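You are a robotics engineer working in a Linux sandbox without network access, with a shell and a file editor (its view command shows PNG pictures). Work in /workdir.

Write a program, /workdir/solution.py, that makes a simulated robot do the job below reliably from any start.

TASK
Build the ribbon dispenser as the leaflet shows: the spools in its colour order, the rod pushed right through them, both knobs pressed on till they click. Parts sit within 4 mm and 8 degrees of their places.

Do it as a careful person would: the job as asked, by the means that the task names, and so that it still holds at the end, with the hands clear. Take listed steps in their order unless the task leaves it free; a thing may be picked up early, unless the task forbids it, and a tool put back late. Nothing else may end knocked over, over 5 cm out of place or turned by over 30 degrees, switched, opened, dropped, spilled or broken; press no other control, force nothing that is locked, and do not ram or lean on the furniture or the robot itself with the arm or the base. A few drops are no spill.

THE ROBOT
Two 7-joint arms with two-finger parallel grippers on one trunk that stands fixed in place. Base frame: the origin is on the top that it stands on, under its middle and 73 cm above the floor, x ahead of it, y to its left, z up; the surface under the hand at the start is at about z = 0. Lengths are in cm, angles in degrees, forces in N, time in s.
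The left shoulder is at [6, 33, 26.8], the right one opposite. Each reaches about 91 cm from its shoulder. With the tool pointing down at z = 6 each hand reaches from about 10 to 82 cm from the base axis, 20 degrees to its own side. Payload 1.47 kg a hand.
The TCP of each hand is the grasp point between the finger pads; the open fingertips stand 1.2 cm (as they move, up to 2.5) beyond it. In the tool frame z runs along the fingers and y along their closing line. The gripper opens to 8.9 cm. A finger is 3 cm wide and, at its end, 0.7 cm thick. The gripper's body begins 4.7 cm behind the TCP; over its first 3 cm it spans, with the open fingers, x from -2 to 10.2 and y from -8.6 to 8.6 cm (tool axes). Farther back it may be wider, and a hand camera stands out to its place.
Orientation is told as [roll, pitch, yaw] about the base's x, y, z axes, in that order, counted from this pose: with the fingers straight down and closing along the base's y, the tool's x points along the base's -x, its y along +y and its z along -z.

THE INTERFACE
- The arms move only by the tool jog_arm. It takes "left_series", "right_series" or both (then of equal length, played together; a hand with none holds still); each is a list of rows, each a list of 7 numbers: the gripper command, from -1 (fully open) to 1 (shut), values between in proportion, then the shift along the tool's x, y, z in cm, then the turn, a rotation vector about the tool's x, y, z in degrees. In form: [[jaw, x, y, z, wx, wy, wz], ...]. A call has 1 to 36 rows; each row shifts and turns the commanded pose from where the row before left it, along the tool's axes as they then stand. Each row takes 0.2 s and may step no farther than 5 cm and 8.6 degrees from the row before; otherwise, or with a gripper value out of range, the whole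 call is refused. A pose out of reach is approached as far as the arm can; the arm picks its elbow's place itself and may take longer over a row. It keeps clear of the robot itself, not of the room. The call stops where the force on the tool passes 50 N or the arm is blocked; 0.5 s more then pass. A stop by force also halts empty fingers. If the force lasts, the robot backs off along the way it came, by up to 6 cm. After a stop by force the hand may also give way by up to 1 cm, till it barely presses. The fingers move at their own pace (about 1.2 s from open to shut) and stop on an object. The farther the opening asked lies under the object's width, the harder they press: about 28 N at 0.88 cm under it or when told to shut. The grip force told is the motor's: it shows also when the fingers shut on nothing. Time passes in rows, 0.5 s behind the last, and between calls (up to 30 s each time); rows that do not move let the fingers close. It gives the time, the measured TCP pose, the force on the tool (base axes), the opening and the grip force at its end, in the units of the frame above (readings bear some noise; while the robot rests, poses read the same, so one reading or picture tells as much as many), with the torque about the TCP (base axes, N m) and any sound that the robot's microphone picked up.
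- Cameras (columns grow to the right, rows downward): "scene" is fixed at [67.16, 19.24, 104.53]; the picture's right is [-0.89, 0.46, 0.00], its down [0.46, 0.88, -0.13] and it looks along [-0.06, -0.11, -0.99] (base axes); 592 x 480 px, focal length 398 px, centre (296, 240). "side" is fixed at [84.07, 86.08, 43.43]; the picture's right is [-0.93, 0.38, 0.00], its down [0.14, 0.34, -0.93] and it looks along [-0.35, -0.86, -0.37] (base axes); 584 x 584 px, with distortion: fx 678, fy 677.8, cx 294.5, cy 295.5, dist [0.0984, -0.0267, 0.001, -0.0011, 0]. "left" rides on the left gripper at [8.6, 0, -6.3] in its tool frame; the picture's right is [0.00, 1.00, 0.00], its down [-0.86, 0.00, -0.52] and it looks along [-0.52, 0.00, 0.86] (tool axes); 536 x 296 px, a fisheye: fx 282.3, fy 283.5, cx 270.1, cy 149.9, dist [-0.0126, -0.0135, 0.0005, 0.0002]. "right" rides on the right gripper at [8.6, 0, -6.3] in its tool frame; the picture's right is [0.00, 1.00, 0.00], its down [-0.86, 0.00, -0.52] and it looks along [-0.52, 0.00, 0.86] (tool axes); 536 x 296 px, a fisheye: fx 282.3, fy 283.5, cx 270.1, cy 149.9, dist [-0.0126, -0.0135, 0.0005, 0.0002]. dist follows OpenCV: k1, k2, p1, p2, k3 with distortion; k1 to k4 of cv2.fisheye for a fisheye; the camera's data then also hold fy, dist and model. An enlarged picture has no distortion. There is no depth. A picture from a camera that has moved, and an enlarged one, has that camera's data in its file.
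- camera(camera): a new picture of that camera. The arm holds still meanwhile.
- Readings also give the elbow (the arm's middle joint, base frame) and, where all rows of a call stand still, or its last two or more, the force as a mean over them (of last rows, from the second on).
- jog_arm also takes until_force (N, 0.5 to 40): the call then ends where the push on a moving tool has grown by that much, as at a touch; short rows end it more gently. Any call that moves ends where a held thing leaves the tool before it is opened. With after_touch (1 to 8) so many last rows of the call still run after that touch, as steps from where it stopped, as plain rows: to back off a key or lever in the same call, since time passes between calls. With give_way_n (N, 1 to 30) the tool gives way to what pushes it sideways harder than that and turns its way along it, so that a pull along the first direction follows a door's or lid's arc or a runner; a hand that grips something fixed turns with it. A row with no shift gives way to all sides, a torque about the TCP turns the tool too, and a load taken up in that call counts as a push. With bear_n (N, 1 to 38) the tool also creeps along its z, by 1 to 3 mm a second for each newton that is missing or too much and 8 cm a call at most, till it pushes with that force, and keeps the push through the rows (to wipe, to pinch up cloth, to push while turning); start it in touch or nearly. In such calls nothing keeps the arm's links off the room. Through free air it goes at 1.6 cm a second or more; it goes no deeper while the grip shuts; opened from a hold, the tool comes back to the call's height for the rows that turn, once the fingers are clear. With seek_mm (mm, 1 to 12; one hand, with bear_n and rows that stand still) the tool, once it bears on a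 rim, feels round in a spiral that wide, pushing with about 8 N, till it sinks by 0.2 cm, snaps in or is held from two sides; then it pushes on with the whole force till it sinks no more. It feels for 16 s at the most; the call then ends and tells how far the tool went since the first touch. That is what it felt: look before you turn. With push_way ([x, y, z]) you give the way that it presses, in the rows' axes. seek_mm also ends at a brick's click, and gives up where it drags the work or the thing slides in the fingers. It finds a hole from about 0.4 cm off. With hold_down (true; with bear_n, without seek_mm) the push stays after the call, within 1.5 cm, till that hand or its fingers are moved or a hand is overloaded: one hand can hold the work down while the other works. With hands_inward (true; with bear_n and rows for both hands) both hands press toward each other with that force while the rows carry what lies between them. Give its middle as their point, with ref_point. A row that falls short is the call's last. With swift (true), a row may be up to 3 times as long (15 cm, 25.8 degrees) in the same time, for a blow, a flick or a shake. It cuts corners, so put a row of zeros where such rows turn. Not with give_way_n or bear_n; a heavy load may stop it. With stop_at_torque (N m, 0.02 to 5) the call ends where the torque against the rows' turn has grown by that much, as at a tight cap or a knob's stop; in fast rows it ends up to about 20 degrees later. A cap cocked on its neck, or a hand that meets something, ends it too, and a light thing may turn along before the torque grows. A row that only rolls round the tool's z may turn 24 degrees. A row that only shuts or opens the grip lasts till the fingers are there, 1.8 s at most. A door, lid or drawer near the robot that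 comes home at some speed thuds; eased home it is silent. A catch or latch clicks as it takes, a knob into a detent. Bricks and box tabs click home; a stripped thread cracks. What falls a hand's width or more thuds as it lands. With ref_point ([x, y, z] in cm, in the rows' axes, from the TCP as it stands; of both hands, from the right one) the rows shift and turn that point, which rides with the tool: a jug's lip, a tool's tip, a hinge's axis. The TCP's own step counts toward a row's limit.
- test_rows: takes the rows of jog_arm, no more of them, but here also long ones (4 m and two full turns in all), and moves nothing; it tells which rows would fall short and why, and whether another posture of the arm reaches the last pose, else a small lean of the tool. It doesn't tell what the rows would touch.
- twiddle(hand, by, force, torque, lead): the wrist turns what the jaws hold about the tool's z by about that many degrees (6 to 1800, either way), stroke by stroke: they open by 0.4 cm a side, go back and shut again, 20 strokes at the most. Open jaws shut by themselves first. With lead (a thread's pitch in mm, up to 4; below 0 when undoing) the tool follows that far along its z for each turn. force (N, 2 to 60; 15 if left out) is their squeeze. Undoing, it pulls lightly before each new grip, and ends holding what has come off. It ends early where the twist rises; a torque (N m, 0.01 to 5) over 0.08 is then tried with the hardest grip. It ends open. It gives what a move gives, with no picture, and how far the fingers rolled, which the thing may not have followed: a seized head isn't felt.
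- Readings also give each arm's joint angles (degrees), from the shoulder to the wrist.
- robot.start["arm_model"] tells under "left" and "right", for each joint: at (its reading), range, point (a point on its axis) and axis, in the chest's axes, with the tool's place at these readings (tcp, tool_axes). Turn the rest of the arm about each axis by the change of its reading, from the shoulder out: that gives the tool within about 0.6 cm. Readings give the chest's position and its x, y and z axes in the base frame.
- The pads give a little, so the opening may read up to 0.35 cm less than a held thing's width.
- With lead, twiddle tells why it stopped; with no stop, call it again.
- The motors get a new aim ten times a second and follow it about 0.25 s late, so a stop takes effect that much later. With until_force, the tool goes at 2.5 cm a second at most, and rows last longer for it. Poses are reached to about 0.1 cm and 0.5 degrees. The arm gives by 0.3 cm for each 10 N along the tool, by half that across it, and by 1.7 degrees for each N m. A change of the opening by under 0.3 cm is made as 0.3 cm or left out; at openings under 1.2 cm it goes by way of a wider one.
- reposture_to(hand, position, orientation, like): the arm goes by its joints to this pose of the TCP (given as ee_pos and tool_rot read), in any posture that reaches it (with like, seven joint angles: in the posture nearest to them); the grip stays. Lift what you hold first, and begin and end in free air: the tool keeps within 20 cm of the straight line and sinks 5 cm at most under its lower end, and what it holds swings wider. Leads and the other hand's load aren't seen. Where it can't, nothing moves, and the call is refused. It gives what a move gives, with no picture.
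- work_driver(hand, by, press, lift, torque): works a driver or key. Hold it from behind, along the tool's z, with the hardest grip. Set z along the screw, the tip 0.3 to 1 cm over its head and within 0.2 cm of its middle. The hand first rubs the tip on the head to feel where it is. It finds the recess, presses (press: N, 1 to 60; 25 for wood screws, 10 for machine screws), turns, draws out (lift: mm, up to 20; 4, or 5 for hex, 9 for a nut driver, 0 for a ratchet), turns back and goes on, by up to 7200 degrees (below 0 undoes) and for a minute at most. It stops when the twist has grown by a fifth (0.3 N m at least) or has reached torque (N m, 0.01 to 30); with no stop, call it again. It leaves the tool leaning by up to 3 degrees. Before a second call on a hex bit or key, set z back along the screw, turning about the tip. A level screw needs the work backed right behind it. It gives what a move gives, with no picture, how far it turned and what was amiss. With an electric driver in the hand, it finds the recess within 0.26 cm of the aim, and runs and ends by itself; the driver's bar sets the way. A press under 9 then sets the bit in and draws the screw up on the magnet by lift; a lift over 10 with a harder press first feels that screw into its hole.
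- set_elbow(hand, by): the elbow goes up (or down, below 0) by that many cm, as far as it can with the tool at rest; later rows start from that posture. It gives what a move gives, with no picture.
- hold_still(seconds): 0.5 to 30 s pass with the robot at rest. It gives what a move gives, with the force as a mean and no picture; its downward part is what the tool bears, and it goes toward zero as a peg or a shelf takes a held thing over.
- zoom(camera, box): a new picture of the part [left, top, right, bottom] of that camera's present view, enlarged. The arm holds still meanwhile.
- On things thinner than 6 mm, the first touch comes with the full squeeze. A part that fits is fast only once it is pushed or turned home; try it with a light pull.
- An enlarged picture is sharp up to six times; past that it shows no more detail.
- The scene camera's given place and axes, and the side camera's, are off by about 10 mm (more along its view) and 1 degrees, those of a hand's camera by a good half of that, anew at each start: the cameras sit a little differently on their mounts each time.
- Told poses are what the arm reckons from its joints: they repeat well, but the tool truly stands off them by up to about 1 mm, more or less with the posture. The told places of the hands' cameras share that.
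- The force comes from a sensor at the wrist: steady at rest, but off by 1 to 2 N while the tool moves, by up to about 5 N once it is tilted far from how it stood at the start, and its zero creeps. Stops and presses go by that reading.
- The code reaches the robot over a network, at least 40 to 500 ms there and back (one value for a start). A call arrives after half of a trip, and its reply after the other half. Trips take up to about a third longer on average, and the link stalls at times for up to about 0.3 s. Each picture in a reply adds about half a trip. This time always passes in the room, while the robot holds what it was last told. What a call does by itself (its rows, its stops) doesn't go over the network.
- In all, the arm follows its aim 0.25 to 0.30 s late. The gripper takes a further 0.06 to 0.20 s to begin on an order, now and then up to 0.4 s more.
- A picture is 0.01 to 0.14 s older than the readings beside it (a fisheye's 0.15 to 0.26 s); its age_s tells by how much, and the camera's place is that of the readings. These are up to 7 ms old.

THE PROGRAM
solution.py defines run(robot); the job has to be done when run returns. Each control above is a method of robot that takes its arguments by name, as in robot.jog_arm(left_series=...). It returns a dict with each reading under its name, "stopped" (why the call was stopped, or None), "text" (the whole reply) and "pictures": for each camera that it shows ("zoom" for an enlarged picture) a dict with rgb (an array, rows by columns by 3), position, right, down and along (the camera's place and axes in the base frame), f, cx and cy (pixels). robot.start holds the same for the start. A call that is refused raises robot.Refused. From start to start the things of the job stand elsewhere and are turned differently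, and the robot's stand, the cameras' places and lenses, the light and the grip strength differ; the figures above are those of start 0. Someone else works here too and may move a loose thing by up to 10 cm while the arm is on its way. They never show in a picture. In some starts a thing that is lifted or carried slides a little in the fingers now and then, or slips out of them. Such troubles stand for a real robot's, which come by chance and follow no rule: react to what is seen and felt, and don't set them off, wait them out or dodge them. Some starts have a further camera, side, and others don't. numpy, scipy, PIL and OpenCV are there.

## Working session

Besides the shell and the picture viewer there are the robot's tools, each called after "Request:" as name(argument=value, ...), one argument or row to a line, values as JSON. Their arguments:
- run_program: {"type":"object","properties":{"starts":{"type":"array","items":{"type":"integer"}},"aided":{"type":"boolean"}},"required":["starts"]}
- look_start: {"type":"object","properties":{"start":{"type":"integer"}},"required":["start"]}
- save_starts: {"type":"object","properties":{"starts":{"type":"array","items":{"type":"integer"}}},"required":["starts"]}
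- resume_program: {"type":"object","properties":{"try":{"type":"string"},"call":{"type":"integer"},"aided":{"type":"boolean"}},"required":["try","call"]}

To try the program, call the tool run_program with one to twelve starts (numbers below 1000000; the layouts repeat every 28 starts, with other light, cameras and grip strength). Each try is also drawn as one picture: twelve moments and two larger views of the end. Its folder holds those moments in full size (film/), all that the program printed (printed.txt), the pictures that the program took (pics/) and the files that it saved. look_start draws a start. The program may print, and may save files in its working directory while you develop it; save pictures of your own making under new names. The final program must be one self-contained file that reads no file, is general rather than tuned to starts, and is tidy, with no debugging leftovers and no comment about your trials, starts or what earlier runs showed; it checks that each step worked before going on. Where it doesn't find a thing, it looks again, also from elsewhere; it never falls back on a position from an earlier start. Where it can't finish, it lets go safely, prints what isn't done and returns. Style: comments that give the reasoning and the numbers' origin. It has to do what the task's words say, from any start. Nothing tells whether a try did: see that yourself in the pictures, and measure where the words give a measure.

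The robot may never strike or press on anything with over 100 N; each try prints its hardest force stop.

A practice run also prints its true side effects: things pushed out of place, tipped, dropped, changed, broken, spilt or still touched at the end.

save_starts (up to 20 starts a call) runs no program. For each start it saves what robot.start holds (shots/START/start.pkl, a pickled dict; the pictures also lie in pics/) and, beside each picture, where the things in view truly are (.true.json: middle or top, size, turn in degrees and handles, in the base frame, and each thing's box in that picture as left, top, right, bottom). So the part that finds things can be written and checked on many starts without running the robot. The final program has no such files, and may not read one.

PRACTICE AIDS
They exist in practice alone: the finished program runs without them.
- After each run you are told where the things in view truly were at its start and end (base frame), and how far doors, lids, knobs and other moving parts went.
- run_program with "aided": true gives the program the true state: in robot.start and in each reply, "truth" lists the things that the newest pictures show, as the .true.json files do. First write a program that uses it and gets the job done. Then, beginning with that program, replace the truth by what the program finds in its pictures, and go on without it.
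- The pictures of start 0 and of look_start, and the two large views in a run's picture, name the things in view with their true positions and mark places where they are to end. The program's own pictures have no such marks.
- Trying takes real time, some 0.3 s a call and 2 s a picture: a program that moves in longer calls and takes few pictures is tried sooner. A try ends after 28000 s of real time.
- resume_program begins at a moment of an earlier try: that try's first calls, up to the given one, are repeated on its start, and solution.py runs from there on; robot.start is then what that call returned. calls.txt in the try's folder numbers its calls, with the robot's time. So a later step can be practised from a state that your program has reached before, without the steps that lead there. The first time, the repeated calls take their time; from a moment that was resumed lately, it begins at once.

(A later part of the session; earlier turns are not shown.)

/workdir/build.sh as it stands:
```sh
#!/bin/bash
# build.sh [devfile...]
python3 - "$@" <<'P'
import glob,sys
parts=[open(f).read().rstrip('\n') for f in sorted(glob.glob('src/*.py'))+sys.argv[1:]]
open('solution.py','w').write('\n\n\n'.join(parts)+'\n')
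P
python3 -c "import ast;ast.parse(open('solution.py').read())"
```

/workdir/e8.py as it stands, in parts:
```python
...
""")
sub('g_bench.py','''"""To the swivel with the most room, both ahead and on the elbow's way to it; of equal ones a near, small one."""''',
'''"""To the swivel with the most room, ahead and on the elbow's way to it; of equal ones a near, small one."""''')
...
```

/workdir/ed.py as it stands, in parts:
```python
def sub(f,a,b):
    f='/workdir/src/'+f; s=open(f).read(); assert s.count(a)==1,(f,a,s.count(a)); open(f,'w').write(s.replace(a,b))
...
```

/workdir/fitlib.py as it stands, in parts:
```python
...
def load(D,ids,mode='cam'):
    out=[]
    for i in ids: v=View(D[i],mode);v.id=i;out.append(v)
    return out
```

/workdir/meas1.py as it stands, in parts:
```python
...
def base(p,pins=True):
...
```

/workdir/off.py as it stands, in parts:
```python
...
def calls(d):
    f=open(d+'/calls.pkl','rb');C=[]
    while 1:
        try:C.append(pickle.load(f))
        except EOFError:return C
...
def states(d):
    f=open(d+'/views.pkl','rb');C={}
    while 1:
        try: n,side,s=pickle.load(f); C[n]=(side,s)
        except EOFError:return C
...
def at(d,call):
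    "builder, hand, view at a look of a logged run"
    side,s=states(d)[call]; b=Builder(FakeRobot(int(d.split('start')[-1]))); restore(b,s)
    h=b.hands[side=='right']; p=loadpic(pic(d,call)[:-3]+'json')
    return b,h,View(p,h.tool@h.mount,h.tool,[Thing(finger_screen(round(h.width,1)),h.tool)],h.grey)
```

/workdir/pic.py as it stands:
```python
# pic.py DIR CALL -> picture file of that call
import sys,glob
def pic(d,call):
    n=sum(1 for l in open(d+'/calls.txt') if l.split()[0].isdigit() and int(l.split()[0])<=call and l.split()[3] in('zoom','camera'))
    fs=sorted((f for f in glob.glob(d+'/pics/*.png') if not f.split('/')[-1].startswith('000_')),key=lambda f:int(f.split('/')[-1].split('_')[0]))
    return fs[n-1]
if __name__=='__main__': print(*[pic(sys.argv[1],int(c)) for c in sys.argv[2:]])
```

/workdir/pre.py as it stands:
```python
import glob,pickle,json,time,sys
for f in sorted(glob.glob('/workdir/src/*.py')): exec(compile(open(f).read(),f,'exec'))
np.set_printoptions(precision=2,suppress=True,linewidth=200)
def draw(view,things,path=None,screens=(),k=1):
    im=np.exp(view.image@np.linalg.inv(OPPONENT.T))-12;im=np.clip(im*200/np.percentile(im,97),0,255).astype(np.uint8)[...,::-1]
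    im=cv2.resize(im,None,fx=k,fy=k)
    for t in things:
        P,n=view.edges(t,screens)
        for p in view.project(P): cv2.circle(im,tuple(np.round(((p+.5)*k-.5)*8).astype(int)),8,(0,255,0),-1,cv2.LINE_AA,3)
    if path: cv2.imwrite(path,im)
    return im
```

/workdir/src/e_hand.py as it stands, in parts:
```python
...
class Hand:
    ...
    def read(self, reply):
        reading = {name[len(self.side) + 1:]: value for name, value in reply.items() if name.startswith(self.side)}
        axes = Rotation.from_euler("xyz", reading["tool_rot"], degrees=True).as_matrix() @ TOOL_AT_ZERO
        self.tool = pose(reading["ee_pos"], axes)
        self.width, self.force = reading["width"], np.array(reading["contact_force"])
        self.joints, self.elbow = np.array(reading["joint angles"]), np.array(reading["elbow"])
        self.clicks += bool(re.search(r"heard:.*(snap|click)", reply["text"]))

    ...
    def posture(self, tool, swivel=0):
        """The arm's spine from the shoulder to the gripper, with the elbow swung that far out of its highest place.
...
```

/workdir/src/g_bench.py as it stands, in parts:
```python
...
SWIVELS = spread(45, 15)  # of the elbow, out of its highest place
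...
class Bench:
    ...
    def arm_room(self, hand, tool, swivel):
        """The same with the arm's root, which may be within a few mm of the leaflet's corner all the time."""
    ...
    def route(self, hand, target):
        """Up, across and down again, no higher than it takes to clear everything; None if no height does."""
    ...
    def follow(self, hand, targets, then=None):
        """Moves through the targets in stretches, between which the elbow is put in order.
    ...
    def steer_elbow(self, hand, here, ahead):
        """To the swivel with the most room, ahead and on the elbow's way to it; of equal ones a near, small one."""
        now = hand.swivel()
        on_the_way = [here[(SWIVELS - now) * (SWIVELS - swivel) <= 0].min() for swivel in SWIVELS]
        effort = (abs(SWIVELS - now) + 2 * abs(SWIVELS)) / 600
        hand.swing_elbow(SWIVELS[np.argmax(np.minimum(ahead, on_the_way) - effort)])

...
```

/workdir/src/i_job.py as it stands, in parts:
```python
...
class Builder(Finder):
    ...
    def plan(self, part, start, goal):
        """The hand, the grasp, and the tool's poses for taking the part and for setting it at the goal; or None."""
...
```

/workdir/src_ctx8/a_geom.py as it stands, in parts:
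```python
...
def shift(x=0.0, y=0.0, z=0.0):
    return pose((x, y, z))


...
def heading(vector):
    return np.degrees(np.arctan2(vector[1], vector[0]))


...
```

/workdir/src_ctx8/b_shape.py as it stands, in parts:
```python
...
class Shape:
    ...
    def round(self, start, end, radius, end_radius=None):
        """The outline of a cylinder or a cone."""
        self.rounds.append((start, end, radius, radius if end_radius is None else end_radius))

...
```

```bash
cd /workdir && cat src/e_hand.py
```

```text
# --------------------------------------------------------------------------------------------------
# One arm with its gripper and its camera
# --------------------------------------------------------------------------------------------------

FULL_OPENING = 8.9
TOOL_AT_ZERO = np.diag([-1.0, 1.0, -1.0])             # the tool's axes where its angles read zero
FINGERS_DOWN = pose(axes=np.diag([1.0, -1.0, -1.0]))  # the camera on the +x side, the fingers closing along y


class Mishap(Exception):
    """A step didn't go as planned; it may be tried again."""


class Lost(Exception):
    """The job can't be finished."""


def fingertip(opening):
    """How far the fingertips stand beyond the TCP: they swing on 5.5 cm links, from 1.2 cm (open) to 2.5."""
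    return np.sqrt(5.5 ** 2 - (opening / 2 - 0.9) ** 2) - 3.0


@functools.cache
def gripper_shape(opening):
    shape, half, tip = Shape(), opening / 2, fingertip(opening)
    for side in (-1, 1):
        shape.solid((-1.5, side * half, tip - 4.0), (1.5, side * (half + 0.7), tip))            # finger
        shape.solid((-0.9, side * half, tip - 4.0), (0.9, side * (half + 1.25), tip - 0.9))     # its backing
        shape.solid((-1.5, side * half, tip - 6.0), (1.5, side * (half + 3.0), tip - 3.6))      # knuckle
        shape.solid((-1.5, side * 2.0, -9.5), (1.5, side * (6.4 + half / 2), tip - 5.9))        # links
    shape.solid((-2.0, -5.2, -7.7), (2.0, 5.2, -4.7))                                           # palm
    shape.solid((-3.8, -5.2, -16.0), (3.8, 5.2, -7.7))                                          # body
    shape.solid((-6.0, -2.0, -12.5), (-3.8, 2.0, -8.0))                                         # box on its back
    shape.solid((7.0, -1.4, -9.0), (10.6, 1.4, -5.2))                                           # camera
    return shape


@functools.cache
def finger_screen(opening):
    """The fingers as they hide things from the hand's camera, a little larger than they are."""
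    shape, half, tip = Shape(), opening / 2, fingertip(opening)
    for side in (-1, 1):
        shape.solid((-1.7, side * half, -5), (1.7, side * (half + 1.0), tip + 0.2))
        shape.solid((-1.3, side * half, -5), (1.3, side * (half + 1.5), tip - 0.7))
    return shape


class Hand:
    def __init__(self, robot, side):
        self.robot, self.side = robot, side
        self.opening, self.grey, self.clicks, self.bumps = FULL_OPENING, (0, 0), 0, 0
        self.load = None  # what it holds, posed in the tool's axes
        self.base = None  # the base's pose as this arm reckons it: the two differ by a mm or so
        self.read(robot.start)
        self.aim = self.tool
        self.lens = robot.camera(camera=side)["pictures"][side]
        self.mount = self.told_mount = inverse(self.tool) @ told_camera(self.lens)

        self.model = model = {name: np.array(robot.start["arm_model"][side][name])
                              for name in ("at", "point", "axis", "tcp", "tool_axes")}
        self.chest = pose(robot.start["chest position"], np.transpose(robot.start["chest axes"]))
        shoulder, elbow, wrist = model["point"][[1, 3, 5]]
        self.shoulder = apply(self.chest, shoulder)
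        self.upper_arm, self.forearm = np.linalg.norm(elbow - shoulder), np.linalg.norm(wrist - elbow)
        self.elbow_offset = np.linalg.norm(np.cross(elbow - shoulder, model["axis"][2]))
        self.hand_length = abs((model["tcp"] - wrist) @ model["axis"][6])
        self.wrist_offset = np.linalg.norm(np.cross(model["tcp"] - wrist, model["axis"][6]))
        self.roll_sense = -np.sign((model["tcp"] - wrist) @ model["axis"][6])

    def read(self, reply):
        reading = {name[len(self.side) + 1:]: value for name, value in reply.items() if name.startswith(self.side)}
        axes = Rotation.from_euler("xyz", reading["tool_rot"], degrees=True).as_matrix() @ TOOL_AT_ZERO
        self.tool = pose(reading["ee_pos"], axes)
        self.width, self.force = reading["width"], np.array(reading["contact_force"])
        self.joints, self.elbow = np.array(reading["joint angles"]), np.array(reading["elbow"])
        self.clicks += bool(re.search(r"heard:.*(snap|click)", reply["text"]))

    @property
    def holding(self):
        """Told to go 1 cm under a part's width, empty fingers get there."""
        return self.width > self.opening + 0.4

    # ---- The arm's geometry

    def bearing(self, tool):
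        return heading(tool[:3, 3] - self.shoulder)

    def lean_and_roll(self, tool):
        """The tool's lean off the vertical as a rotation vector, and its roll from the middle of the wrist's range."""
        lean = unit(np.cross(-Z, tool[:3, 2])) * angle_between(-Z, tool[:3, 2])
        return lean, (heading((turn(-lean) @ tool)[:3, 0]) - self.bearing(tool) + 180) % 360 - 180

    def posture(self, tool, swivel=0):
        """The arm's spine from the shoulder to the gripper, with the elbow swung that far out of its highest place.

        None where the elbow would be folded up or stretched straight.
        """
        down = tool[:3, 2]
        top = tool[:3, 3] - self.hand_length * down
        along = top - self.shoulder
        for _ in range(3):  # the wrist stands off the tool's axis on the side that the forearm comes from
            wrist = top - self.wrist_offset * unit(along - (along @ down) * down)
            span, line = np.linalg.norm(wrist - self.shoulder), unit(wrist - self.shoulder)
            part = (span ** 2 + self.upper_arm ** 2 - self.forearm ** 2) / (2 * span)
            bend = (np.cos(np.radians(swivel)) * unit(Z - line[2] * line)
                    + np.sin(np.radians(swivel)) * unit(line[0] * Y - line[1] * X))
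            elbow = self.shoulder + part * line + np.sqrt(max(self.upper_arm ** 2 - part ** 2, 0)) * bend
            along = wrist - elbow
        if not 17 < span < self.upper_arm + self.forearm - 1.0:
            return None
        upper = unit(elbow - self.shoulder)
        crank = elbow + self.elbow_offset * unit((line @ upper) * upper - line)  # the upper arm's axis ends here
        return np.array([self.shoulder, crank, elbow, wrist, top, tool[:3, 3] - 16 * down])

    def swivel(self):
        """How far the elbow now stands out of its highest place."""
        spines = {swivel: self.posture(self.tool, swivel) for swivel in range(-90, 91, 5)}
        return min(spines, key=lambda swivel: abs(swivel) if spines[swivel] is None
                   else np.linalg.norm(spines[swivel][2] - self.elbow))

    def lean_back(self, spine):
        """How far the upper arm stands out behind the shoulder, where a wall may be."""
        return (self.shoulder - spine[1]) @ unit((spine[3] - self.shoulder) * (1, 1, 0))

    def keeps_off_wall(self, tool, limit=11):
        spine = self.posture(tool)
        return spine is not None and self.lean_back(spine) < limit

    def reaches(self, tool):
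        """Whether it gets there with the wrist neither straight nor flipped, and 20 degrees off its last stop."""
        if not self.keeps_off_wall(tool):
            return False
        elbow, wrist, top = self.posture(tool)[2:5]
        return (angle_between(wrist - elbow, tool[:3, 2]) > 32 and angle_between(top - wrist, tool[:3, 0]) < 155
                and unit(top - wrist) @ (unit(wrist - self.shoulder) + Z) > -0.3)

    def raised(self, tool, height):
        """The pose lifted to that height at least, and drawn in or out where it lies too far or too near."""
        tool, out = shift(z=max(height - tool[2, 3], 0)) @ tool, unit((tool[:3, 3] - self.shoulder) * (1, 1, 0))
        tools = (pose(step * out) @ tool for step in sorted(spread(20, 1), key=abs))
        return next(filter(self.keeps_off_wall, tools), tool)

    def reckon(self, joints):
        """The elbow's place and the tool's pose at these joint angles."""
        frames = [self.chest]
        for point, axis, angle in zip(self.model["point"], self.model["axis"], joints - self.model["at"]):
            frames.append(frames[-1] @ pose(point) @ turn(unit(axis), angle) @ pose(-point))
        return apply(frames[3], self.model["point"][3]), frames[-1] @ pose(self.model["tcp"], self.model["tool_axes"].T)

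    def between(self, start, end, step):
        """Poses from start to end, rolling the way round that stays within the wrist's range."""
        (lean0, roll0), (lean1, roll1) = self.lean_and_roll(start), self.lean_and_roll(end)
        near_stop = np.sign(self.roll_sense * self.joints[6])  # at half a turn, only the joint tells which side
        roll0, roll1 = (roll + 360 * near_stop if roll * near_stop < -165 and abs(self.joints[6]) > 120 else roll
                        for roll in (roll0, roll1))
        first = np.r_[start[:3, 3], lean0, roll0 + self.bearing(start)]
        change = np.r_[end[:3, 3], lean1, roll1 + self.bearing(end)] - first
        turning = np.linalg.norm(change[3:6]) + abs(change[6])
        count = int(np.ceil(max(np.linalg.norm(change[:3]) / step, turning / min(8, 6 * step), 1)))
        states = first + np.arange(1, count + 1)[:, None] / count * change
        return [pose(state[:3]) @ turn(state[3:6]) @ turn(Z, state[6]) @ FINGERS_DOWN for state in states]

    # ---- Moving

    def jog(self, steps, **options):
        jaw = float(np.clip(1 - 2 * self.opening / FULL_OPENING, -1, 1))
        rows = [[jaw, *map(float, step)] for step in steps]
        for first in range(0, len(rows), 36):
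            reply = self.robot.jog_arm(**{self.side + "_series": rows[first:first + 36]}, **options)
            self.read(reply)
            if reply["stopped"]:
                break
        # Rows count from the commanded pose, round which the tool scatters by 0.4 mm. So that pose is reckoned
        # from the rows and only drawn towards the reading, unless a stop has set it anew.
        self.aim = functools.reduce(np.matmul, map(nudge, steps), self.aim)
        distance, angle = apart(self.aim, self.tool)
        share = 1 if reply["stopped"] or distance > 0.25 or angle > 1 else 0.35
        self.aim = self.aim @ nudge(share * difference(self.aim, self.tool))
        return reply

    def path(self, targets, step):
        poses = [self.aim]
        for target in targets:
            poses += self.between(poses[-1], target, step)
        return poses

    def steps_to(self, targets, step):
        poses = self.path(targets, step)
        return [difference(a, b) for a, b in zip(poses, poses[1:])]

    def move(self, *targets, step=3.0):
        """Through free air, step cm to a row."""
        reply = self.jog(self.steps_to(targets, step))
        if not reply["stopped"] and apart(self.tool, targets[-1])[0] > 0.25:  # it began bent by a push
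            reply = self.jog(self.steps_to(targets[-1:], step))
        distance, angle = apart(self.tool, targets[-1])
        self.bumps += bool(reply["stopped"] and not self.load)
        if reply["stopped"] or distance > 1 or angle > 3 or np.linalg.norm(self.force) > 18:
            trouble = Lost if self.bumps > 2 else Mishap  # something unseen stands in the way
            raise trouble(f"the {self.side} arm fell short: {reply['stopped'] or 'held back or out of reach'}")

    def settle(self, target, lever):
        """Goes by the readings till points as far as lever from the TCP are within 0.8 mm sideways.

        The joints stick in small steps and then jump, so each new try takes a run-up.
        """
        self.move(target, step=1.0)
        for _ in range(4):
            aside, turned = np.linalg.norm((self.tool - target)[:2, 3]), apart(self.tool, target)[1]
            if np.hypot(aside, lever * np.radians(turned)) < 0.08:
                break
            self.move(shift(0.06, 0.06, 0.6) @ target @ turn(Z, 1.5), target, step=0.3)

    def feel(self, *targets, force, step=0.3):
        """Towards the targets; True if the push grew by force on the way. Short steps keep the overshoot small."""
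        stopped = self.jog(self.steps_to(targets, step), until_force=force)["stopped"]
        if stopped and "force" not in stopped:
            raise Mishap(f"the {self.side} arm fell short: {stopped}")
        return bool(stopped)

    def press(self, force, floor):
        """From a light touch: pushes down up to the force, the TCP's height floor or a click, and eases off.

        The arm gives mostly in its shoulder, by 0.4 mm a newton. Aimed straight down it would therefore also
        shove outward and drag the loose mat; so it aims round the shoulder and yields to what pushes sideways.
        """
        rest, clicks, aim = self.force, self.clicks, self.tool[:3, 3]
        out = self.tool[:3, 3] - self.shoulder
        way = np.r_[out[:2] * out[2] / (out[:2] @ out[:2]), -1]
        for _ in range(14):
            push = self.force - rest
            if push[2] > force - 1 or self.tool[2, 3] < floor or self.clicks > clicks:
                break
            step = way * np.clip(0.04 * (force - push[2]), 0.08, 0.12 + force / 250) + np.r_[0.015 * push[:2], 0]
            aim = aim + step
            if self.jog([np.r_[step @ self.tool[:3, :3], 0, 0, 0]])["stopped"]:
                return
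            log('   press', self.tool[:3, 3], self.force)
        self.jog([np.r_[(self.tool[:3, 3] - aim) @ self.tool[:3, :3] / 2, 0, 0, 0]] * 2)
        log('   eased', self.tool[:3, 3], self.force)
        self.aim = self.tool

    def reposture(self, miss):
        """With the tool at rest, to the posture near by that brings miss(joints, elbow) nearest to zero."""
        def misses(joints):
            elbow, tool = self.reckon(joints)
            return np.r_[difference(self.tool, tool), miss(joints, elbow)]

        angles = Rotation.from_matrix(self.tool[:3, :3] @ TOOL_AT_ZERO).as_euler("xyz", degrees=True)
        before = self.joints
        like = least_squares(misses, self.joints).x
        self.read(self.robot.reposture_to(hand=self.side, position=self.tool[:3, 3].tolist(),
                                          orientation=angles.tolist(), like=like.tolist()))
        self.aim = self.tool
        log('  repostured', self.side, before, self.joints, self.elbow)

    def swing_elbow(self, swivel):
        """In short stages, since the joints' straight way leads the tool astray."""
        now = self.swivel()
        if abs(swivel - now) > 5 and self.posture(self.tool) is not None:
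            stages = np.linspace(now, swivel, int(abs(swivel - now) / 21) + 2)[1:]
            for spine in [self.posture(self.tool, stage) for stage in stages]:
                if spine is not None:
                    self.reposture(lambda joints, elbow: 0.2 * (elbow - spine[2]))

    def untwist(self):
        """Takes the roll out of the upper arm, in stages as well; not where that would lean it back.

        With the hand out to the side some roll is left in, lest the arm's bulging root turn to the front.
        """
        spine, goal = self.posture(self.tool), np.clip(self.joints[0] + self.joints[2], -20, 0)
        twist = abs(self.joints[2] - goal)
        if twist > 20 and spine is not None and self.lean_back(spine) < 7:
            for roll in np.linspace(self.joints[2], goal, int(twist / 28) + 2)[1:]:
                self.reposture(lambda joints, elbow: 0.05 * (joints[2] - roll))

    def set_opening(self, opening):
        self.opening = opening
        self.jog(np.zeros((3, 6)))

    # ---- Looking

    def look(self, points=None):
        """The camera's whole view, or an enlarged one round the points."""
        self.read(self.robot.hold_still(seconds=0.5))  # a picture is up to 0.26 s older than its readings
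        if points is None:
            picture = self.robot.camera(camera=self.side)["pictures"][self.side]
        else:
            local = apply(inverse(self.tool @ self.mount), points)
            local[:, 2] = np.maximum(local[:, 2], 0.1)
            box = square_round(lens_pixels(self.lens, local), self.lens)
            picture = self.robot.zoom(camera=self.side, box=box)["pictures"]["zoom"]
        # The camera's axes are told more finely than the tool's angles.
        self.tool = pose(self.tool[:3, 3], (told_camera(picture) @ inverse(self.told_mount))[:3, :3])
        fingers = Thing(finger_screen(round(self.width, 1)), self.tool)
        return View(picture, self.tool @ self.mount, self.tool, [fingers], self.grey)


def square_round(pixels, picture):
    """A square box within the picture round those pixels that it holds, for six times enlargement at most."""
    size = np.array(picture["rgb"].shape[1::-1])
    pixels = np.clip(pixels, 0, size)
    half = np.clip(np.ptp(pixels, axis=0).max() / 2 + 4, size.max() / 12, size.min() / 2)
    middle = np.clip((pixels.min(0) + pixels.max(0)) / 2, half, size - half)
    return [int(value) for value in (*(middle - half), *(middle + half))]
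```

```bash
cd /workdir && grep -n -B6 -A3 "leant" runs/035_start2019/log.txt | cut -c1-260 | head -70; cat off.py | head -80; cat t21.py
```

```text
39-loose second knob 0.93 [40.99 -1.42  1.1 ]
40-== red spool 0 call 85 t 142.4
41- off red spool 20.34 -0.79
42-plan red spool right 8.59 (([ 7.15, -6.99,  0.  ]), (129.85859144797706)) (([ 0., -0.,  0.]), (130.7183856633102)) 3463 2
43-  repostured right [ 24.8  15.8  -7.1 120.    2.7  43.8  -9.6] [ 56.7  20.5 -40.7 119.3  18.6  45.9 -20.8] [ 16.5  -23.2   52.78]
44-  repostured right [ 56.7  20.5 -40.7 119.3  18.6  45.9 -20.8] [ 74.2  30.4 -60.9 118.   34.7  51.2 -31.9] [ 15.  -17.9  50.8]
45:   #89 reposture_to the right upper arm leant on something, up to 49 N / stopped (right hand): the arm was blocked (upper arm on something outside); the commanded pose is now the measured one
46-  repostured right [ 74.2  30.4 -60.9 118.   34.7  51.2 -31.9] [ 80.2  39.3 -69.9 116.9  44.9  56.8 -38. ] [ 14.2 -14.2  48.3]
47:   #90 jog_arm the right upper arm leant on something, up to 52 N
48-  repostured right [ 76.2  38.5 -67.  114.6  44.2  56.  -45.8] [ 78.5  42.2 -70.7 114.3  48.4  58.7 -48.2] [ 15.01 -13.4   47.29]
49-  repostured right [ 51.2  45.7 -54.4  94.   46.4  59.6 -98. ] [ 53.5  48.3 -58.4  93.8  50.1  61.7 -99.8] [ 23.69 -16.6   44.2 ]
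50-measure red spool 0.88 [ 79.14 -26.52   4.01] [-0.15  0.03 -0.   -0.08 -0.   -0.17]
--
223-measure black spool 0.86 [ 43.95 -14.4    4.8 ] [ 0.12  0.06  0.12  0.12 -0.   -0.03]
224- off black spool 0.18 -0.0
225-== first end plate 0 call 529 t 853.6
226- off first end plate 17.51 -0.2
227-plan first end plate right 6.69 (([ 0.04, -0.1 ,  0.  ]), (-37.92118434313852)) (([-0.,  0.,  0.]), (-46.758478327193586)) 24 2
228-  repostured right [ 29.2  12.6 -17.6 123.4 -16.8  36.8 -23.8] [ 73.   25.3 -63.  123.4  14.   36.5 -45.6] [ 14.8  -20.42  52.32]
229:   #533 reposture_to the right upper arm leant on something, up to 56 N / stopped (right hand): the arm was blocked; the commanded pose is now the measured one
230-  repostured right [ 73.   25.3 -63.  123.4  14.   36.5 -45.6] [ 77.5  32.4 -69.  122.8  25.3  39.5 -53.3] [ 14.51 -17.19  50.5 ]
231-  repostured right [ 73.6  32.3 -67.4 120.2  26.7  40.1 -49.7] [ 78.6  42.  -75.  118.8  40.6  45.6 -59. ] [ 15.1  -13.81  47.7 ]
232-  repostured right [ 39.1  58.3 -66.4  79.9  52.2  71.4 -11.1] [ 34.7  51.5 -55.8  80.8  41.7  66.   -6.7] [ 28.8  -22.5   42.69]
exec(open('/workdir/pre.py').read())
def log(*a): print(*a)
def loadpic(j):
    p=json.load(open(j)); p['rgb']=np.ascontiguousarray(cv2.imread(j[:-4]+'png')[...,::-1]); return p
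def scene_of(d,group=0):
    js=sorted(glob.glob(d+'/pics/*.json'),key=lambda j:int(j.split('/')[-1].split('_')[0])); js=[j for j in js if 'true' not in j]
    whole=loadpic([j for j in js if 'scene' in j][1]); groups=[];last=-9
    for j in js:
        if 'zoom' in j and json.load(open(j))['position']==whole['position']:
            n=int(j.split('/')[-1].split('_')[0])
            if n>last+1: groups.append([])
            groups[-1].append(j);last=n
    return whole,[loadpic(j) for j in groups[group]]
def true_base(s):
    T=json.load(open(f'/workdir/shots/{s%28}/pics/000_scene.true.json'))['things']
    bar=[t for t in T if 'bar' in t['name']][0]
    return shift(*bar['centre'][:2],3.3)@turn(Z,bar['yaw']-90)@shift(-18.93),T
import ast
sys.path.insert(0,"/workdir")
from pic import pic
def calls(d):
    f=open(d+'/calls.pkl','rb');C=[]
    while 1:
        try:C.append(pickle.load(f))
        except EOFError:return C
def calib(d,side):
    l=[l for l in open(d+'/log.txt') if l.startswith('calib '+side)][0]
    v=np.array(ast.literal_eval(l[l.index('['):l.index(']')+1]));h=float(l.split('] ')[1].split()[0])
    return v[:6],shift(v[6],v[7],h)@turn(Z,v[8])
def hand_view(d,call):
    "the View of a hand picture of a logged run"
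    p=loadpic(pic(d,call)[:-3]+'json'); r=[r for n,_,_,r in calls(d) if n==call-1][0]
    side=min(('left','right'),key=lambda s:np.linalg.norm(np.subtract(r[s+'_ee_pos'],p['position'])))
    ms=[]
    for n,name,k,q in calls(d):
        if name=='hold_still' and len(ms)<12:
            try: pp=json.load(open(pic(d,n+1)[:-3]+'json'))
            except: continue
            if np.linalg.norm(np.subtract(q[side+'_ee_pos'],pp['position']))<12:
                ms.append(inverse(pose(q[side+'_ee_pos'],Rotation.from_euler('xyz',q[side+'_tool_rot'],degrees=True).as_matrix()@TOOL_AT_ZERO))@told_camera(pp))
    told=ms[0]@nudge(np.mean([difference(ms[0],m) for m in ms],axis=0))
    tool=pose(r[side+'_ee_pos'],(told_camera(p)@inverse(told))[:3,:3]); m,B=calib(d,side)
    v=View(p,tool@told@nudge(m),tool,[Thing(finger_screen(round(r[side+'_width'],1)),tool)]); v.base=B; v.side=side
    return v
def tool_of(q,side): return pose(q[side+'_ee_pos'],Rotation.from_euler('xyz',q[side+'_tool_rot'],degrees=True).as_matrix()@TOOL_AT_ZERO)
def exact_view(d,call):
    "needs shots/<start>"
    st=pickle.load(open('/workdir/shots/%s/start.pkl'%d.split('start')[-1],'rb'))
    p=loadpic(pic(d,call)[:-3]+'json'); r=[r for n,_,_,r in calls(d) if n==call-1][0]
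    side=min(('left','right'),key=lambda s:np.linalg.norm(np.subtract(r[s+'_ee_pos'],p['position'])))
    told=inverse(tool_of(st,side))@told_camera(json.load(open(pic(d,1 if side=='left' else 2)[:-3]+'json')))
    tool=pose(r[side+'_ee_pos'],(told_camera(p)@inverse(told))[:3,:3]); m,B=calib(d,side)
    v=View(p,tool@told@nudge(m),tool,[Thing(finger_screen(round(r[side+'_width'],1)),tool)]); v.base=B; v.side=side; return v
def zoom_calls(d): return [int(l.split()[0]) for l in open(d+'/calls.txt') if l.split()[0].isdigit() and l.split()[3]=='zoom']
def states(d):
    f=open(d+'/views.pkl','rb');C={}
    while 1:
        try: n,side,s=pickle.load(f); C[n]=(side,s)
        except EOFError:return C
class FakeRobot:
    def __init__(s,n): s.start=pickle.load(open(f'/workdir/shots/{n%28}/start.pkl','rb')); s.n=0
    def camera(s,camera): return s.start
def restore(b,s):
    b.base.frame=s['base']; b.ground=[Thing(MAT,s['base']),Thing(TABLE,s['base'])]; b.scene_fix=s.get('scene_fix'); b.scene_cam=s.get('scene_cam')
    b.leaflet=[Thing((LEAFLET,LEAFLET_FOOT)[i%2],f) for i,f in enumerate(s['leaflet'])]
    b.holders=[Thing([RACK,PLATE_STAND,ROD_RESTS][i].shape,f) for i,f in s['holders']]
    b.parts=parts_in_order(list(RIBBONS))
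    for p,x in zip(b.parts,s['parts']): p.frame,p.home,p.done=x
    for h,x in zip(b.hands,s['hands']):
        h.__dict__.update(x); h.load=x['load'] and Thing([SPOOL,PLATE,ROD,BAR,KNOB][x['load'][0]],x['load'][1])
def at(d,call):
    "builder, hand, view at a look of a logged run"
    side,s=states(d)[call]; b=Builder(FakeRobot(int(d.split('start')[-1]))); restore(b,s)
    h=b.hands[side=='right']; p=loadpic(pic(d,call)[:-3]+'json')
    return b,h,View(p,h.tool@h.mount,h.tool,[Thing(finger_screen(round(h.width,1)),h.tool)],h.grey)
# true spine distances to the leaflet model at leaning calls, and the closest non-leaning ones
exec(open('off.py').read())
def spine_of(h,j):
    fr=[h.chest]
    for p,a,an in zip(h.model['point'],h.model['axis'],j-h.model['at']): fr.append(fr[-1]@pose(p)@turn(unit(a),an)@pose(-p))
    el=apply(fr[3],h.model['point'][3]); ax=fr[2][:3,:3]@unit(h.model['axis'][2]); cr=h.shoulder+((el-h.shoulder)@ax)*ax
    return np.array([h.shoulder,cr,el,apply(fr[5],h.model['point'][5])])
for d in sys.argv[1:]:
    S=states(d); ns=sorted(S); b,_,_=at(d,ns[14]); rows=[]
    for n,name,k,r in calls(d):
        for h in b.hands:
            j=np.array(r[h.side+'_joint angles']); sp=spine_of(h,j); P=np.linspace(sp[:-1],sp[1:],40).transpose(1,0,2).reshape(-1,3)
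            D=np.min([t.distances(P) for t in b.leaflet],axis=0); lean=f'{h.side} upper arm leant' in r['text']
            if lean or D.min()<7.5:
                h.tool=tool_of(r,h.side); h.elbow=np.array(r[h.side+'_elbow']); sw=h.swivel()
                rows.append((lean,D.min(),f"{n} {name[:4]} {h.side} d={D.min():.2f} at s={D.argmin()/40:.2f} board={apply(inverse(b.leaflet[0].frame),P[D.argmin()]).round(1)} sw={sw} room={b.elbow_room(h,h.tool,sw):.1f} j={j.round()[:4]} el={h.elbow.round()} {'LEAN' if lean else ''}"))
    print(d)
    for x in [x for x in rows if x[0]]+sorted([x for x in rows if not x[0]])[:4]: print('  ',x[2])
```

```bash
cd /workdir && for d in runs/03[125]_start*; do echo $d $(grep -c leant $d/log.txt 2>/dev/null); done; grep -E "slide|ridge|slid |MISHAP|END" runs/036*/log.txt | cut -c1-200 | head -30
```

```text
runs/031_start1038 0
runs/031_start1040 0
runs/031_start1045 0
runs/031_start1049 0
runs/031_start1054 0
runs/031_start1055 0
runs/031_start1078 0
runs/031_start1079 0
runs/031_start1080 0
runs/031_start1151 0
runs/032_start2016 0
runs/032_start2017 0
runs/032_start2018 0
runs/032_start2019 0
runs/032_start2020 0
runs/032_start2025 0
runs/032_start2026 0
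runs/032_start2032 0
runs/032_start2033 0
runs/032_start2035 0
runs/032_start2042 0
runs/032_start2043 0
runs/035_start2018 0
runs/035_start2019 3
runs/035_start2020 0
runs/035_start2021 0
runs/035_start2031 0
runs/035_start2042 0
runs/035_start2054 0
runs/035_start2061 0
runs/035_start2089 0
runs/035_start2117 0
slide [-3.8  -8.16  0.  ] 92.36
 ridge [-0.01  0.01 -0.58] [-0.9 -0.1  0. ]
 slid [-3.58 -7.98 -1.38] [0.4 3.3 6.4]
slide [-0.51 -2.97  0.  ] 93.16
 ridge [ 0.02 -0.03 -1.02] [-1.   0.  -0.2]
 slid [-0.24 -2.95 -1.23] [-0.3  3.2  5.8]
slide [-0.28 -1.49  0.  ] 92.72
 ridge [ 0.02 -0.05 -0.73] [-1.  -0.1 -0.1]
 slid [-0.05 -1.36 -0.89] [-0.1  3.2  5.5]
slide [-0.04 -1.32  0.  ] 92.77
 ridge [ 0.04 -0.02 -1.48] [-1.   0.1  0.2]
 slid [ 0.24 -1.27 -1.53] [-0.5  2.9  5.4]
slide [ 0.27 -1.07 -0.  ] 92.76
slide [ 2.8   4.37 -0.  ] 92.76
 ridge [ 0.08 -0.03 -2.44] [-0.9  0.5  0.3]
 slid [ 2.88  4.01 -2.22] [-3.6 -3.   4.8]
slide [1.11 0.15 0.  ] 87.73
```

```bash
cd /workdir && timeout 500 python3 t21.py runs/035_start2019 2>&1 | cut -c1-220; ls runs/035_start2019/ runs/035_start2019/film; sed -n 84,94p runs/035_start2019/calls.txt | cut -c1-200
```

```text
runs/035_start2019
   89 repo right d=11.68 at s=0.00 board=[-4.6 31.4 18.2] sw=40 room=2.0 j=[ 80.  39. -70. 117.] el=[ 14. -14.  48.] LEAN
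   90 jog_ right d=11.68 at s=0.00 board=[-4.6 31.4 18.2] sw=35 room=2.0 j=[ 76.  38. -67. 115.] el=[ 15. -15.  48.] LEAN
   533 repo right d=11.68 at s=0.00 board=[-4.6 31.4 18.2] sw=30 room=2.0 j=[ 78.  32. -69. 123.] el=[ 15. -17.  50.] LEAN
   554 jog_ right d=7.11 at s=0.33 board=[ 3.8 26.5 17.4] sw=45 room=1.8 j=[ 14.  69. -49.  52.] el=[ 35. -30.  34.] 
   555 jog_ right d=7.11 at s=0.33 board=[ 3.8 26.5 17.4] sw=45 room=1.8 j=[ 14.  69. -49.  52.] el=[ 35. -30.  34.] 
   556 jog_ right d=7.26 at s=0.30 board=[ 3.2 26.8 17.7] sw=45 room=2.0 j=[ 14.  67. -49.  51.] el=[ 34. -30.  35.] 
   553 jog_ right d=7.28 at s=0.30 board=[ 3.2 26.9 17.5] sw=45 room=2.0 j=[ 15.  68. -49.  53.] el=[ 34. -30.  35.] 
runs/035_start2019/:
calls.pkl
calls.txt
film
film.png
log.txt
pics
printed.txt
solution.py
tip690_0.jpg
tip690_1.jpg
views.pkl

runs/035_start2019/film:
00_0s.png
01_35s.png
02_86s.png
03_127s.png
04_228s.png
05_321s.png
06_495s.png
07_685s.png
08_805s.png
09_941s.png
10_1161s.png
11_1355s.png
84 141.2 s jog_arm
85 142.4 s jog_arm
86 174.1 s jog_arm
87 175.8 s reposture_to
88 177.2 s reposture_to
89 178.7 s reposture_to
90 180.3 s jog_arm
91 181.5 s reposture_to
92 182.5 s jog_arm
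93 183.7 s jog_arm
94 184.7 s jog_arm
```

```bash
cd /workdir && ls shots/3/pics; for d in runs/0*_start*; do n=${d##*start}; if [ $((n%28)) = 3 ] || [ $((n%28)) = 10 ] || [ $((n%28)) = 26 ] || [ $((n%28)) = 17 ]; then [ -f $d/log.txt ] && echo $d L$((n%28)) leant=$(grep -c leant $d/log.txt) $(grep END $d/log.txt); fi; done
```

```text
000_left.json
000_left.png
000_left.true.json
000_right.json
000_right.png
000_right.true.json
000_scene.json
000_scene.png
000_scene.true.json
000_side.json
000_side.png
000_side.true.json
runs/014_start10 L10 leant=0
runs/014_start3 L3 leant=3
runs/015_start17 L17 leant=0
runs/017_start1011 L3 leant=13 END 486 1034.7 [0, 0]
runs/018_start1018 L10 leant=0 END 333 616.4 [0, 0]
runs/018_start1034 L26 leant=0 END 1105 1681.3 [0, 0]
runs/018_start1039 L3 leant=0 END 306 518.7 [0, 0]
runs/021_start1046 L10 leant=0 END 1844 2847.6 [0, 0]
runs/021_start1062 L26 leant=0 END 620 1143.4 [0, 2]
runs/021_start1067 L3 leant=3 END 1088 1808.3 [0, 0]
runs/023_start1074 L10 leant=0 END 567 997.7 [0, 2]
runs/023_start1095 L3 leant=5 END 583 864.5 [0, 0]
runs/025_start1090 L26 leant=0 END 654 1274.2 [0, 2]
runs/025_start1102 L10 leant=0 END 607 1097.7 [0, 2]
runs/025_start1123 L3 leant=0 END 729 1169.8 [0, 2]
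runs/031_start1151 L3 leant=0 END 719 1177.4 [0, 2]
runs/032_start2019 L3 leant=0
runs/032_start2026 L10 leant=0
runs/032_start2033 L17 leant=0 END 82 233.2 [0, 0]
runs/032_start2042 L26 leant=0
runs/033_start2033 L17 leant=0
runs/034_start2033 L17 leant=0
runs/035_start2019 L3 leant=3 END 858 1355.2 [0, 2]
runs/035_start2042 L26 leant=0 END 546 917.6 [0, 2]
runs/035_start2054 L10 leant=0 END 556 1147.5 [0, 2]
runs/035_start2061 L17 leant=0 END 728 1240.5 [0, 0]
runs/035_start2089 L17 leant=0 END 610 1062.0 [0, 2]
runs/035_start2117 L17 leant=0 END 680 1142.3 [0, 2]
runs/036_start2033 L17 leant=0
```

View /workdir/runs/035_start2019/film.png

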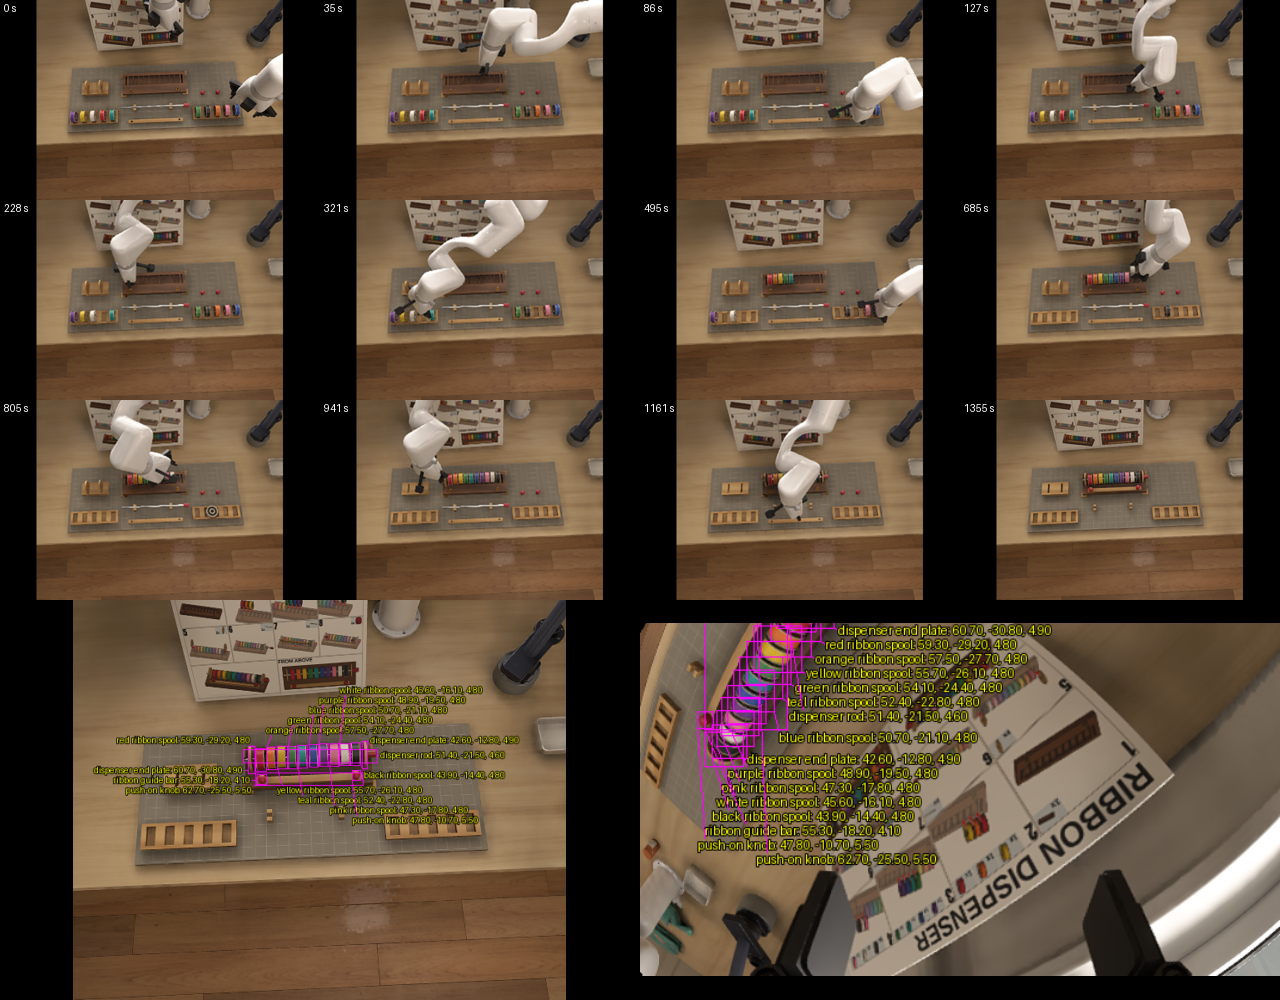

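```bash
cd /workdir && cat > t36.py <<'E'
# largest inward turn of joint 1 in every logged run
import glob,pickle,sys,numpy as np
for d in sorted(glob.glob('runs/0[23]*_start*')):
    try: f=open(d+'/calls.pkl','rb')
    except: continue
    C=[]
    while 1:
        try:C.append(pickle.load(f))
        except Exception:break
    if len(C)<200: continue
    out=[]
    for side in ('left','right'):
        J=np.array([r[side+'_joint angles'] for _,_,_,r in C if side+'_joint angles' in r])
        i=J[:,0].argmax(); out.append(f"{side} max j1 {J[i,:3].round().tolist()}")
    print(d,'L%d'%(int(d.split('start')[-1])%28),*out,sum('leant' in r['text'] for _,_,_,r in C))
E
python3 t36.py | grep -E " L(3|10|17|26) "
```

```text
runs/021_start1046 L10 left max j1 [67.0, 34.0, -25.0] right max j1 [68.0, 6.0, -1.0] 0
runs/021_start1062 L26 left max j1 [66.0, 37.0, -27.0] right max j1 [61.0, -32.0, -36.0] 0
runs/021_start1067 L3 left max j1 [65.0, 38.0, -25.0] right max j1 [60.0, -38.0, -34.0] 3
runs/023_start1074 L10 left max j1 [66.0, 38.0, -27.0] right max j1 [61.0, -36.0, -36.0] 0
runs/023_start1095 L3 left max j1 [60.0, 31.0, -15.0] right max j1 [46.0, 17.0, -31.0] 5
runs/025_start1090 L26 left max j1 [62.0, 36.0, -22.0] right max j1 [58.0, 15.0, 4.0] 0
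runs/025_start1102 L10 left max j1 [60.0, 30.0, -16.0] right max j1 [61.0, -37.0, -34.0] 0
runs/025_start1123 L3 left max j1 [60.0, 31.0, -17.0] right max j1 [60.0, -38.0, -35.0] 0
runs/031_start1151 L3 left max j1 [66.0, 36.0, -25.0] right max j1 [70.0, 42.0, -72.0] 0
runs/035_start2019 L3 left max j1 [63.0, 32.0, -18.0] right max j1 [80.0, 39.0, -70.0] 3
runs/035_start2042 L26 left max j1 [63.0, 37.0, -23.0] right max j1 [56.0, -32.0, -46.0] 0
runs/035_start2054 L10 left max j1 [67.0, 34.0, -25.0] right max j1 [61.0, -35.0, -35.0] 0
runs/035_start2061 L17 left max j1 [59.0, 29.0, -14.0] right max j1 [63.0, -39.0, -25.0] 0
runs/035_start2089 L17 left max j1 [70.0, 32.0, -29.0] right max j1 [52.0, 30.0, -43.0] 0
runs/035_start2117 L17 left max j1 [70.0, 33.0, -28.0] right max j1 [44.0, 26.0, 4.0] 0
```

```bash
cd /workdir && cp -r src src_ctx9 && cat > e11.py <<'E'
from ed import sub
sub('g_bench.py','''        effort = (abs(SWIVELS - now) + 2 * abs(SWIVELS)) / 600
''','''        effort = (abs(SWIVELS - now) + 2 * abs(SWIVELS)) / 600 + abs(SWIVELS) * list(map(hand.turns_root_back, SWIVELS))
''')
sub('e_hand.py','''    def reaches(self, tool):
''','''    def turns_root_back(self, swivel):
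        """Whether this swivel points the upper arm so far across the trunk that its bulging root faces that wall."""
        spine = self.posture(self.tool, swivel)
        return spine is not None and heading(spine[1] - spine[0]) * np.sign(self.shoulder[1]) < -70

    def reaches(self, tool):
''')
E
python3 e11.py
cat > t37.py <<'E'
# replay the steering on the way from park to each part, kinematically
exec(open('off.py').read())
log=lambda *a:None
for d in sys.argv[1:]:
    S=states(d); ns=sorted(S); n=[n for n in ns if n>60 and S[n][1]['parts'] and S[n][1]['parts'][0][0] is not None][0]
    for old in (True,False):
        b,_,_=at(d,n); worst=[]
        for name in ('red spool','purple spool','yellow spool','first end plate'):
            part=[p for p in b.parts if p.name==name][0]
            h,g,pick,place=b.plan(part,part.frame,b.base.frame@part.seat)
            st=dict(sw=0,room=9,j1=-99)
            h.tool=h.aim=shift(z=8)@place; h.load=None
            def note(h=h,st=st):
                sp=h.posture(h.tool,st['sw']); st['room']=min(st['room'],b.arm_room(h,h.tool,st['sw'])); st['j1']=max(st['j1'],heading(sp[1]-sp[0]) if st['sw'] else -99)
            def move(*t,step=0,h=h):
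                for x in t: h.tool=h.aim=x; note()
            def swing_(s,st=st):
                for x in np.linspace(st['sw'],s,7): st['sw']=x; note()
            h.move=move; h.swivel=lambda st=st:st['sw']; h.swing_elbow=swing_; h.untwist=lambda: swing_(0)
            if old: h.turns_root_back=lambda s:False
            tgt=pick@shift(z=-5); b.follow(h,[*b.route(h,tgt),tgt],pick); move(pick); s1=st['sw']; move(tgt)
            tgt=shift(z=5)@place; b.follow(h,[*b.route(h,tgt),tgt],place)
            worst.append(f"{name.split()[0]} {h.side[0]} sw={s1:.0f} room={st['room']:.2f} j1={st['j1']:.0f}")
        print(d,'old' if old else 'new',' | '.join(worst))
E
timeout 560 python3 t37.py runs/035_start2019 runs/031_start1151 runs/035_start2054 runs/035_start2042
```

```text
runs/035_start2019 old red r sw=45 room=2.00 j1=66 | purple r sw=45 room=1.48 j1=79 | yellow r sw=45 room=1.93 j1=76 | first r sw=45 room=0.90 j1=58
runs/035_start2019 new red r sw=45 room=2.00 j1=66 | purple r sw=45 room=1.48 j1=69 | yellow r sw=45 room=1.93 j1=69 | first r sw=45 room=0.90 j1=58
runs/031_start1151 old red r sw=45 room=2.00 j1=66 | purple r sw=45 room=1.42 j1=79 | yellow r sw=45 room=1.86 j1=69 | first r sw=45 room=0.88 j1=58
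runs/031_start1151 new red r sw=45 room=2.00 j1=66 | purple r sw=45 room=1.42 j1=69 | yellow r sw=45 room=1.86 j1=69 | first r sw=45 room=0.88 j1=58
runs/035_start2054 old red r sw=0 room=2.00 j1=-99 | purple r sw=0 room=0.29 j1=-99 | yellow r sw=15 room=0.85 j1=18 | first r sw=0 room=2.00 j1=-99
runs/035_start2054 new red r sw=0 room=2.00 j1=-99 | purple r sw=0 room=0.29 j1=-99 | yellow r sw=15 room=0.85 j1=18 | first r sw=0 room=2.00 j1=-99
runs/035_start2042 old red r sw=0 room=2.00 j1=-99 | purple r sw=0 room=2.00 j1=-99 | yellow r sw=0 room=2.00 j1=-99 | first r sw=0 room=2.00 j1=-99
runs/035_start2042 new red r sw=0 room=2.00 j1=-99 | purple r sw=0 room=2.00 j1=-99 | yellow r sw=0 room=2.00 j1=-99 | first r sw=0 room=2.00 j1=-99
```

```bash
cd /workdir && ./build.sh devlog.py; df -h /workdir | tail -1; free -m | head -2
```

```text
/dev/vda        252G  5.7G   76G   7% /
               total        used        free      shared  buff/cache   available
Mem:            3984         361        3578          13         286        3622
```

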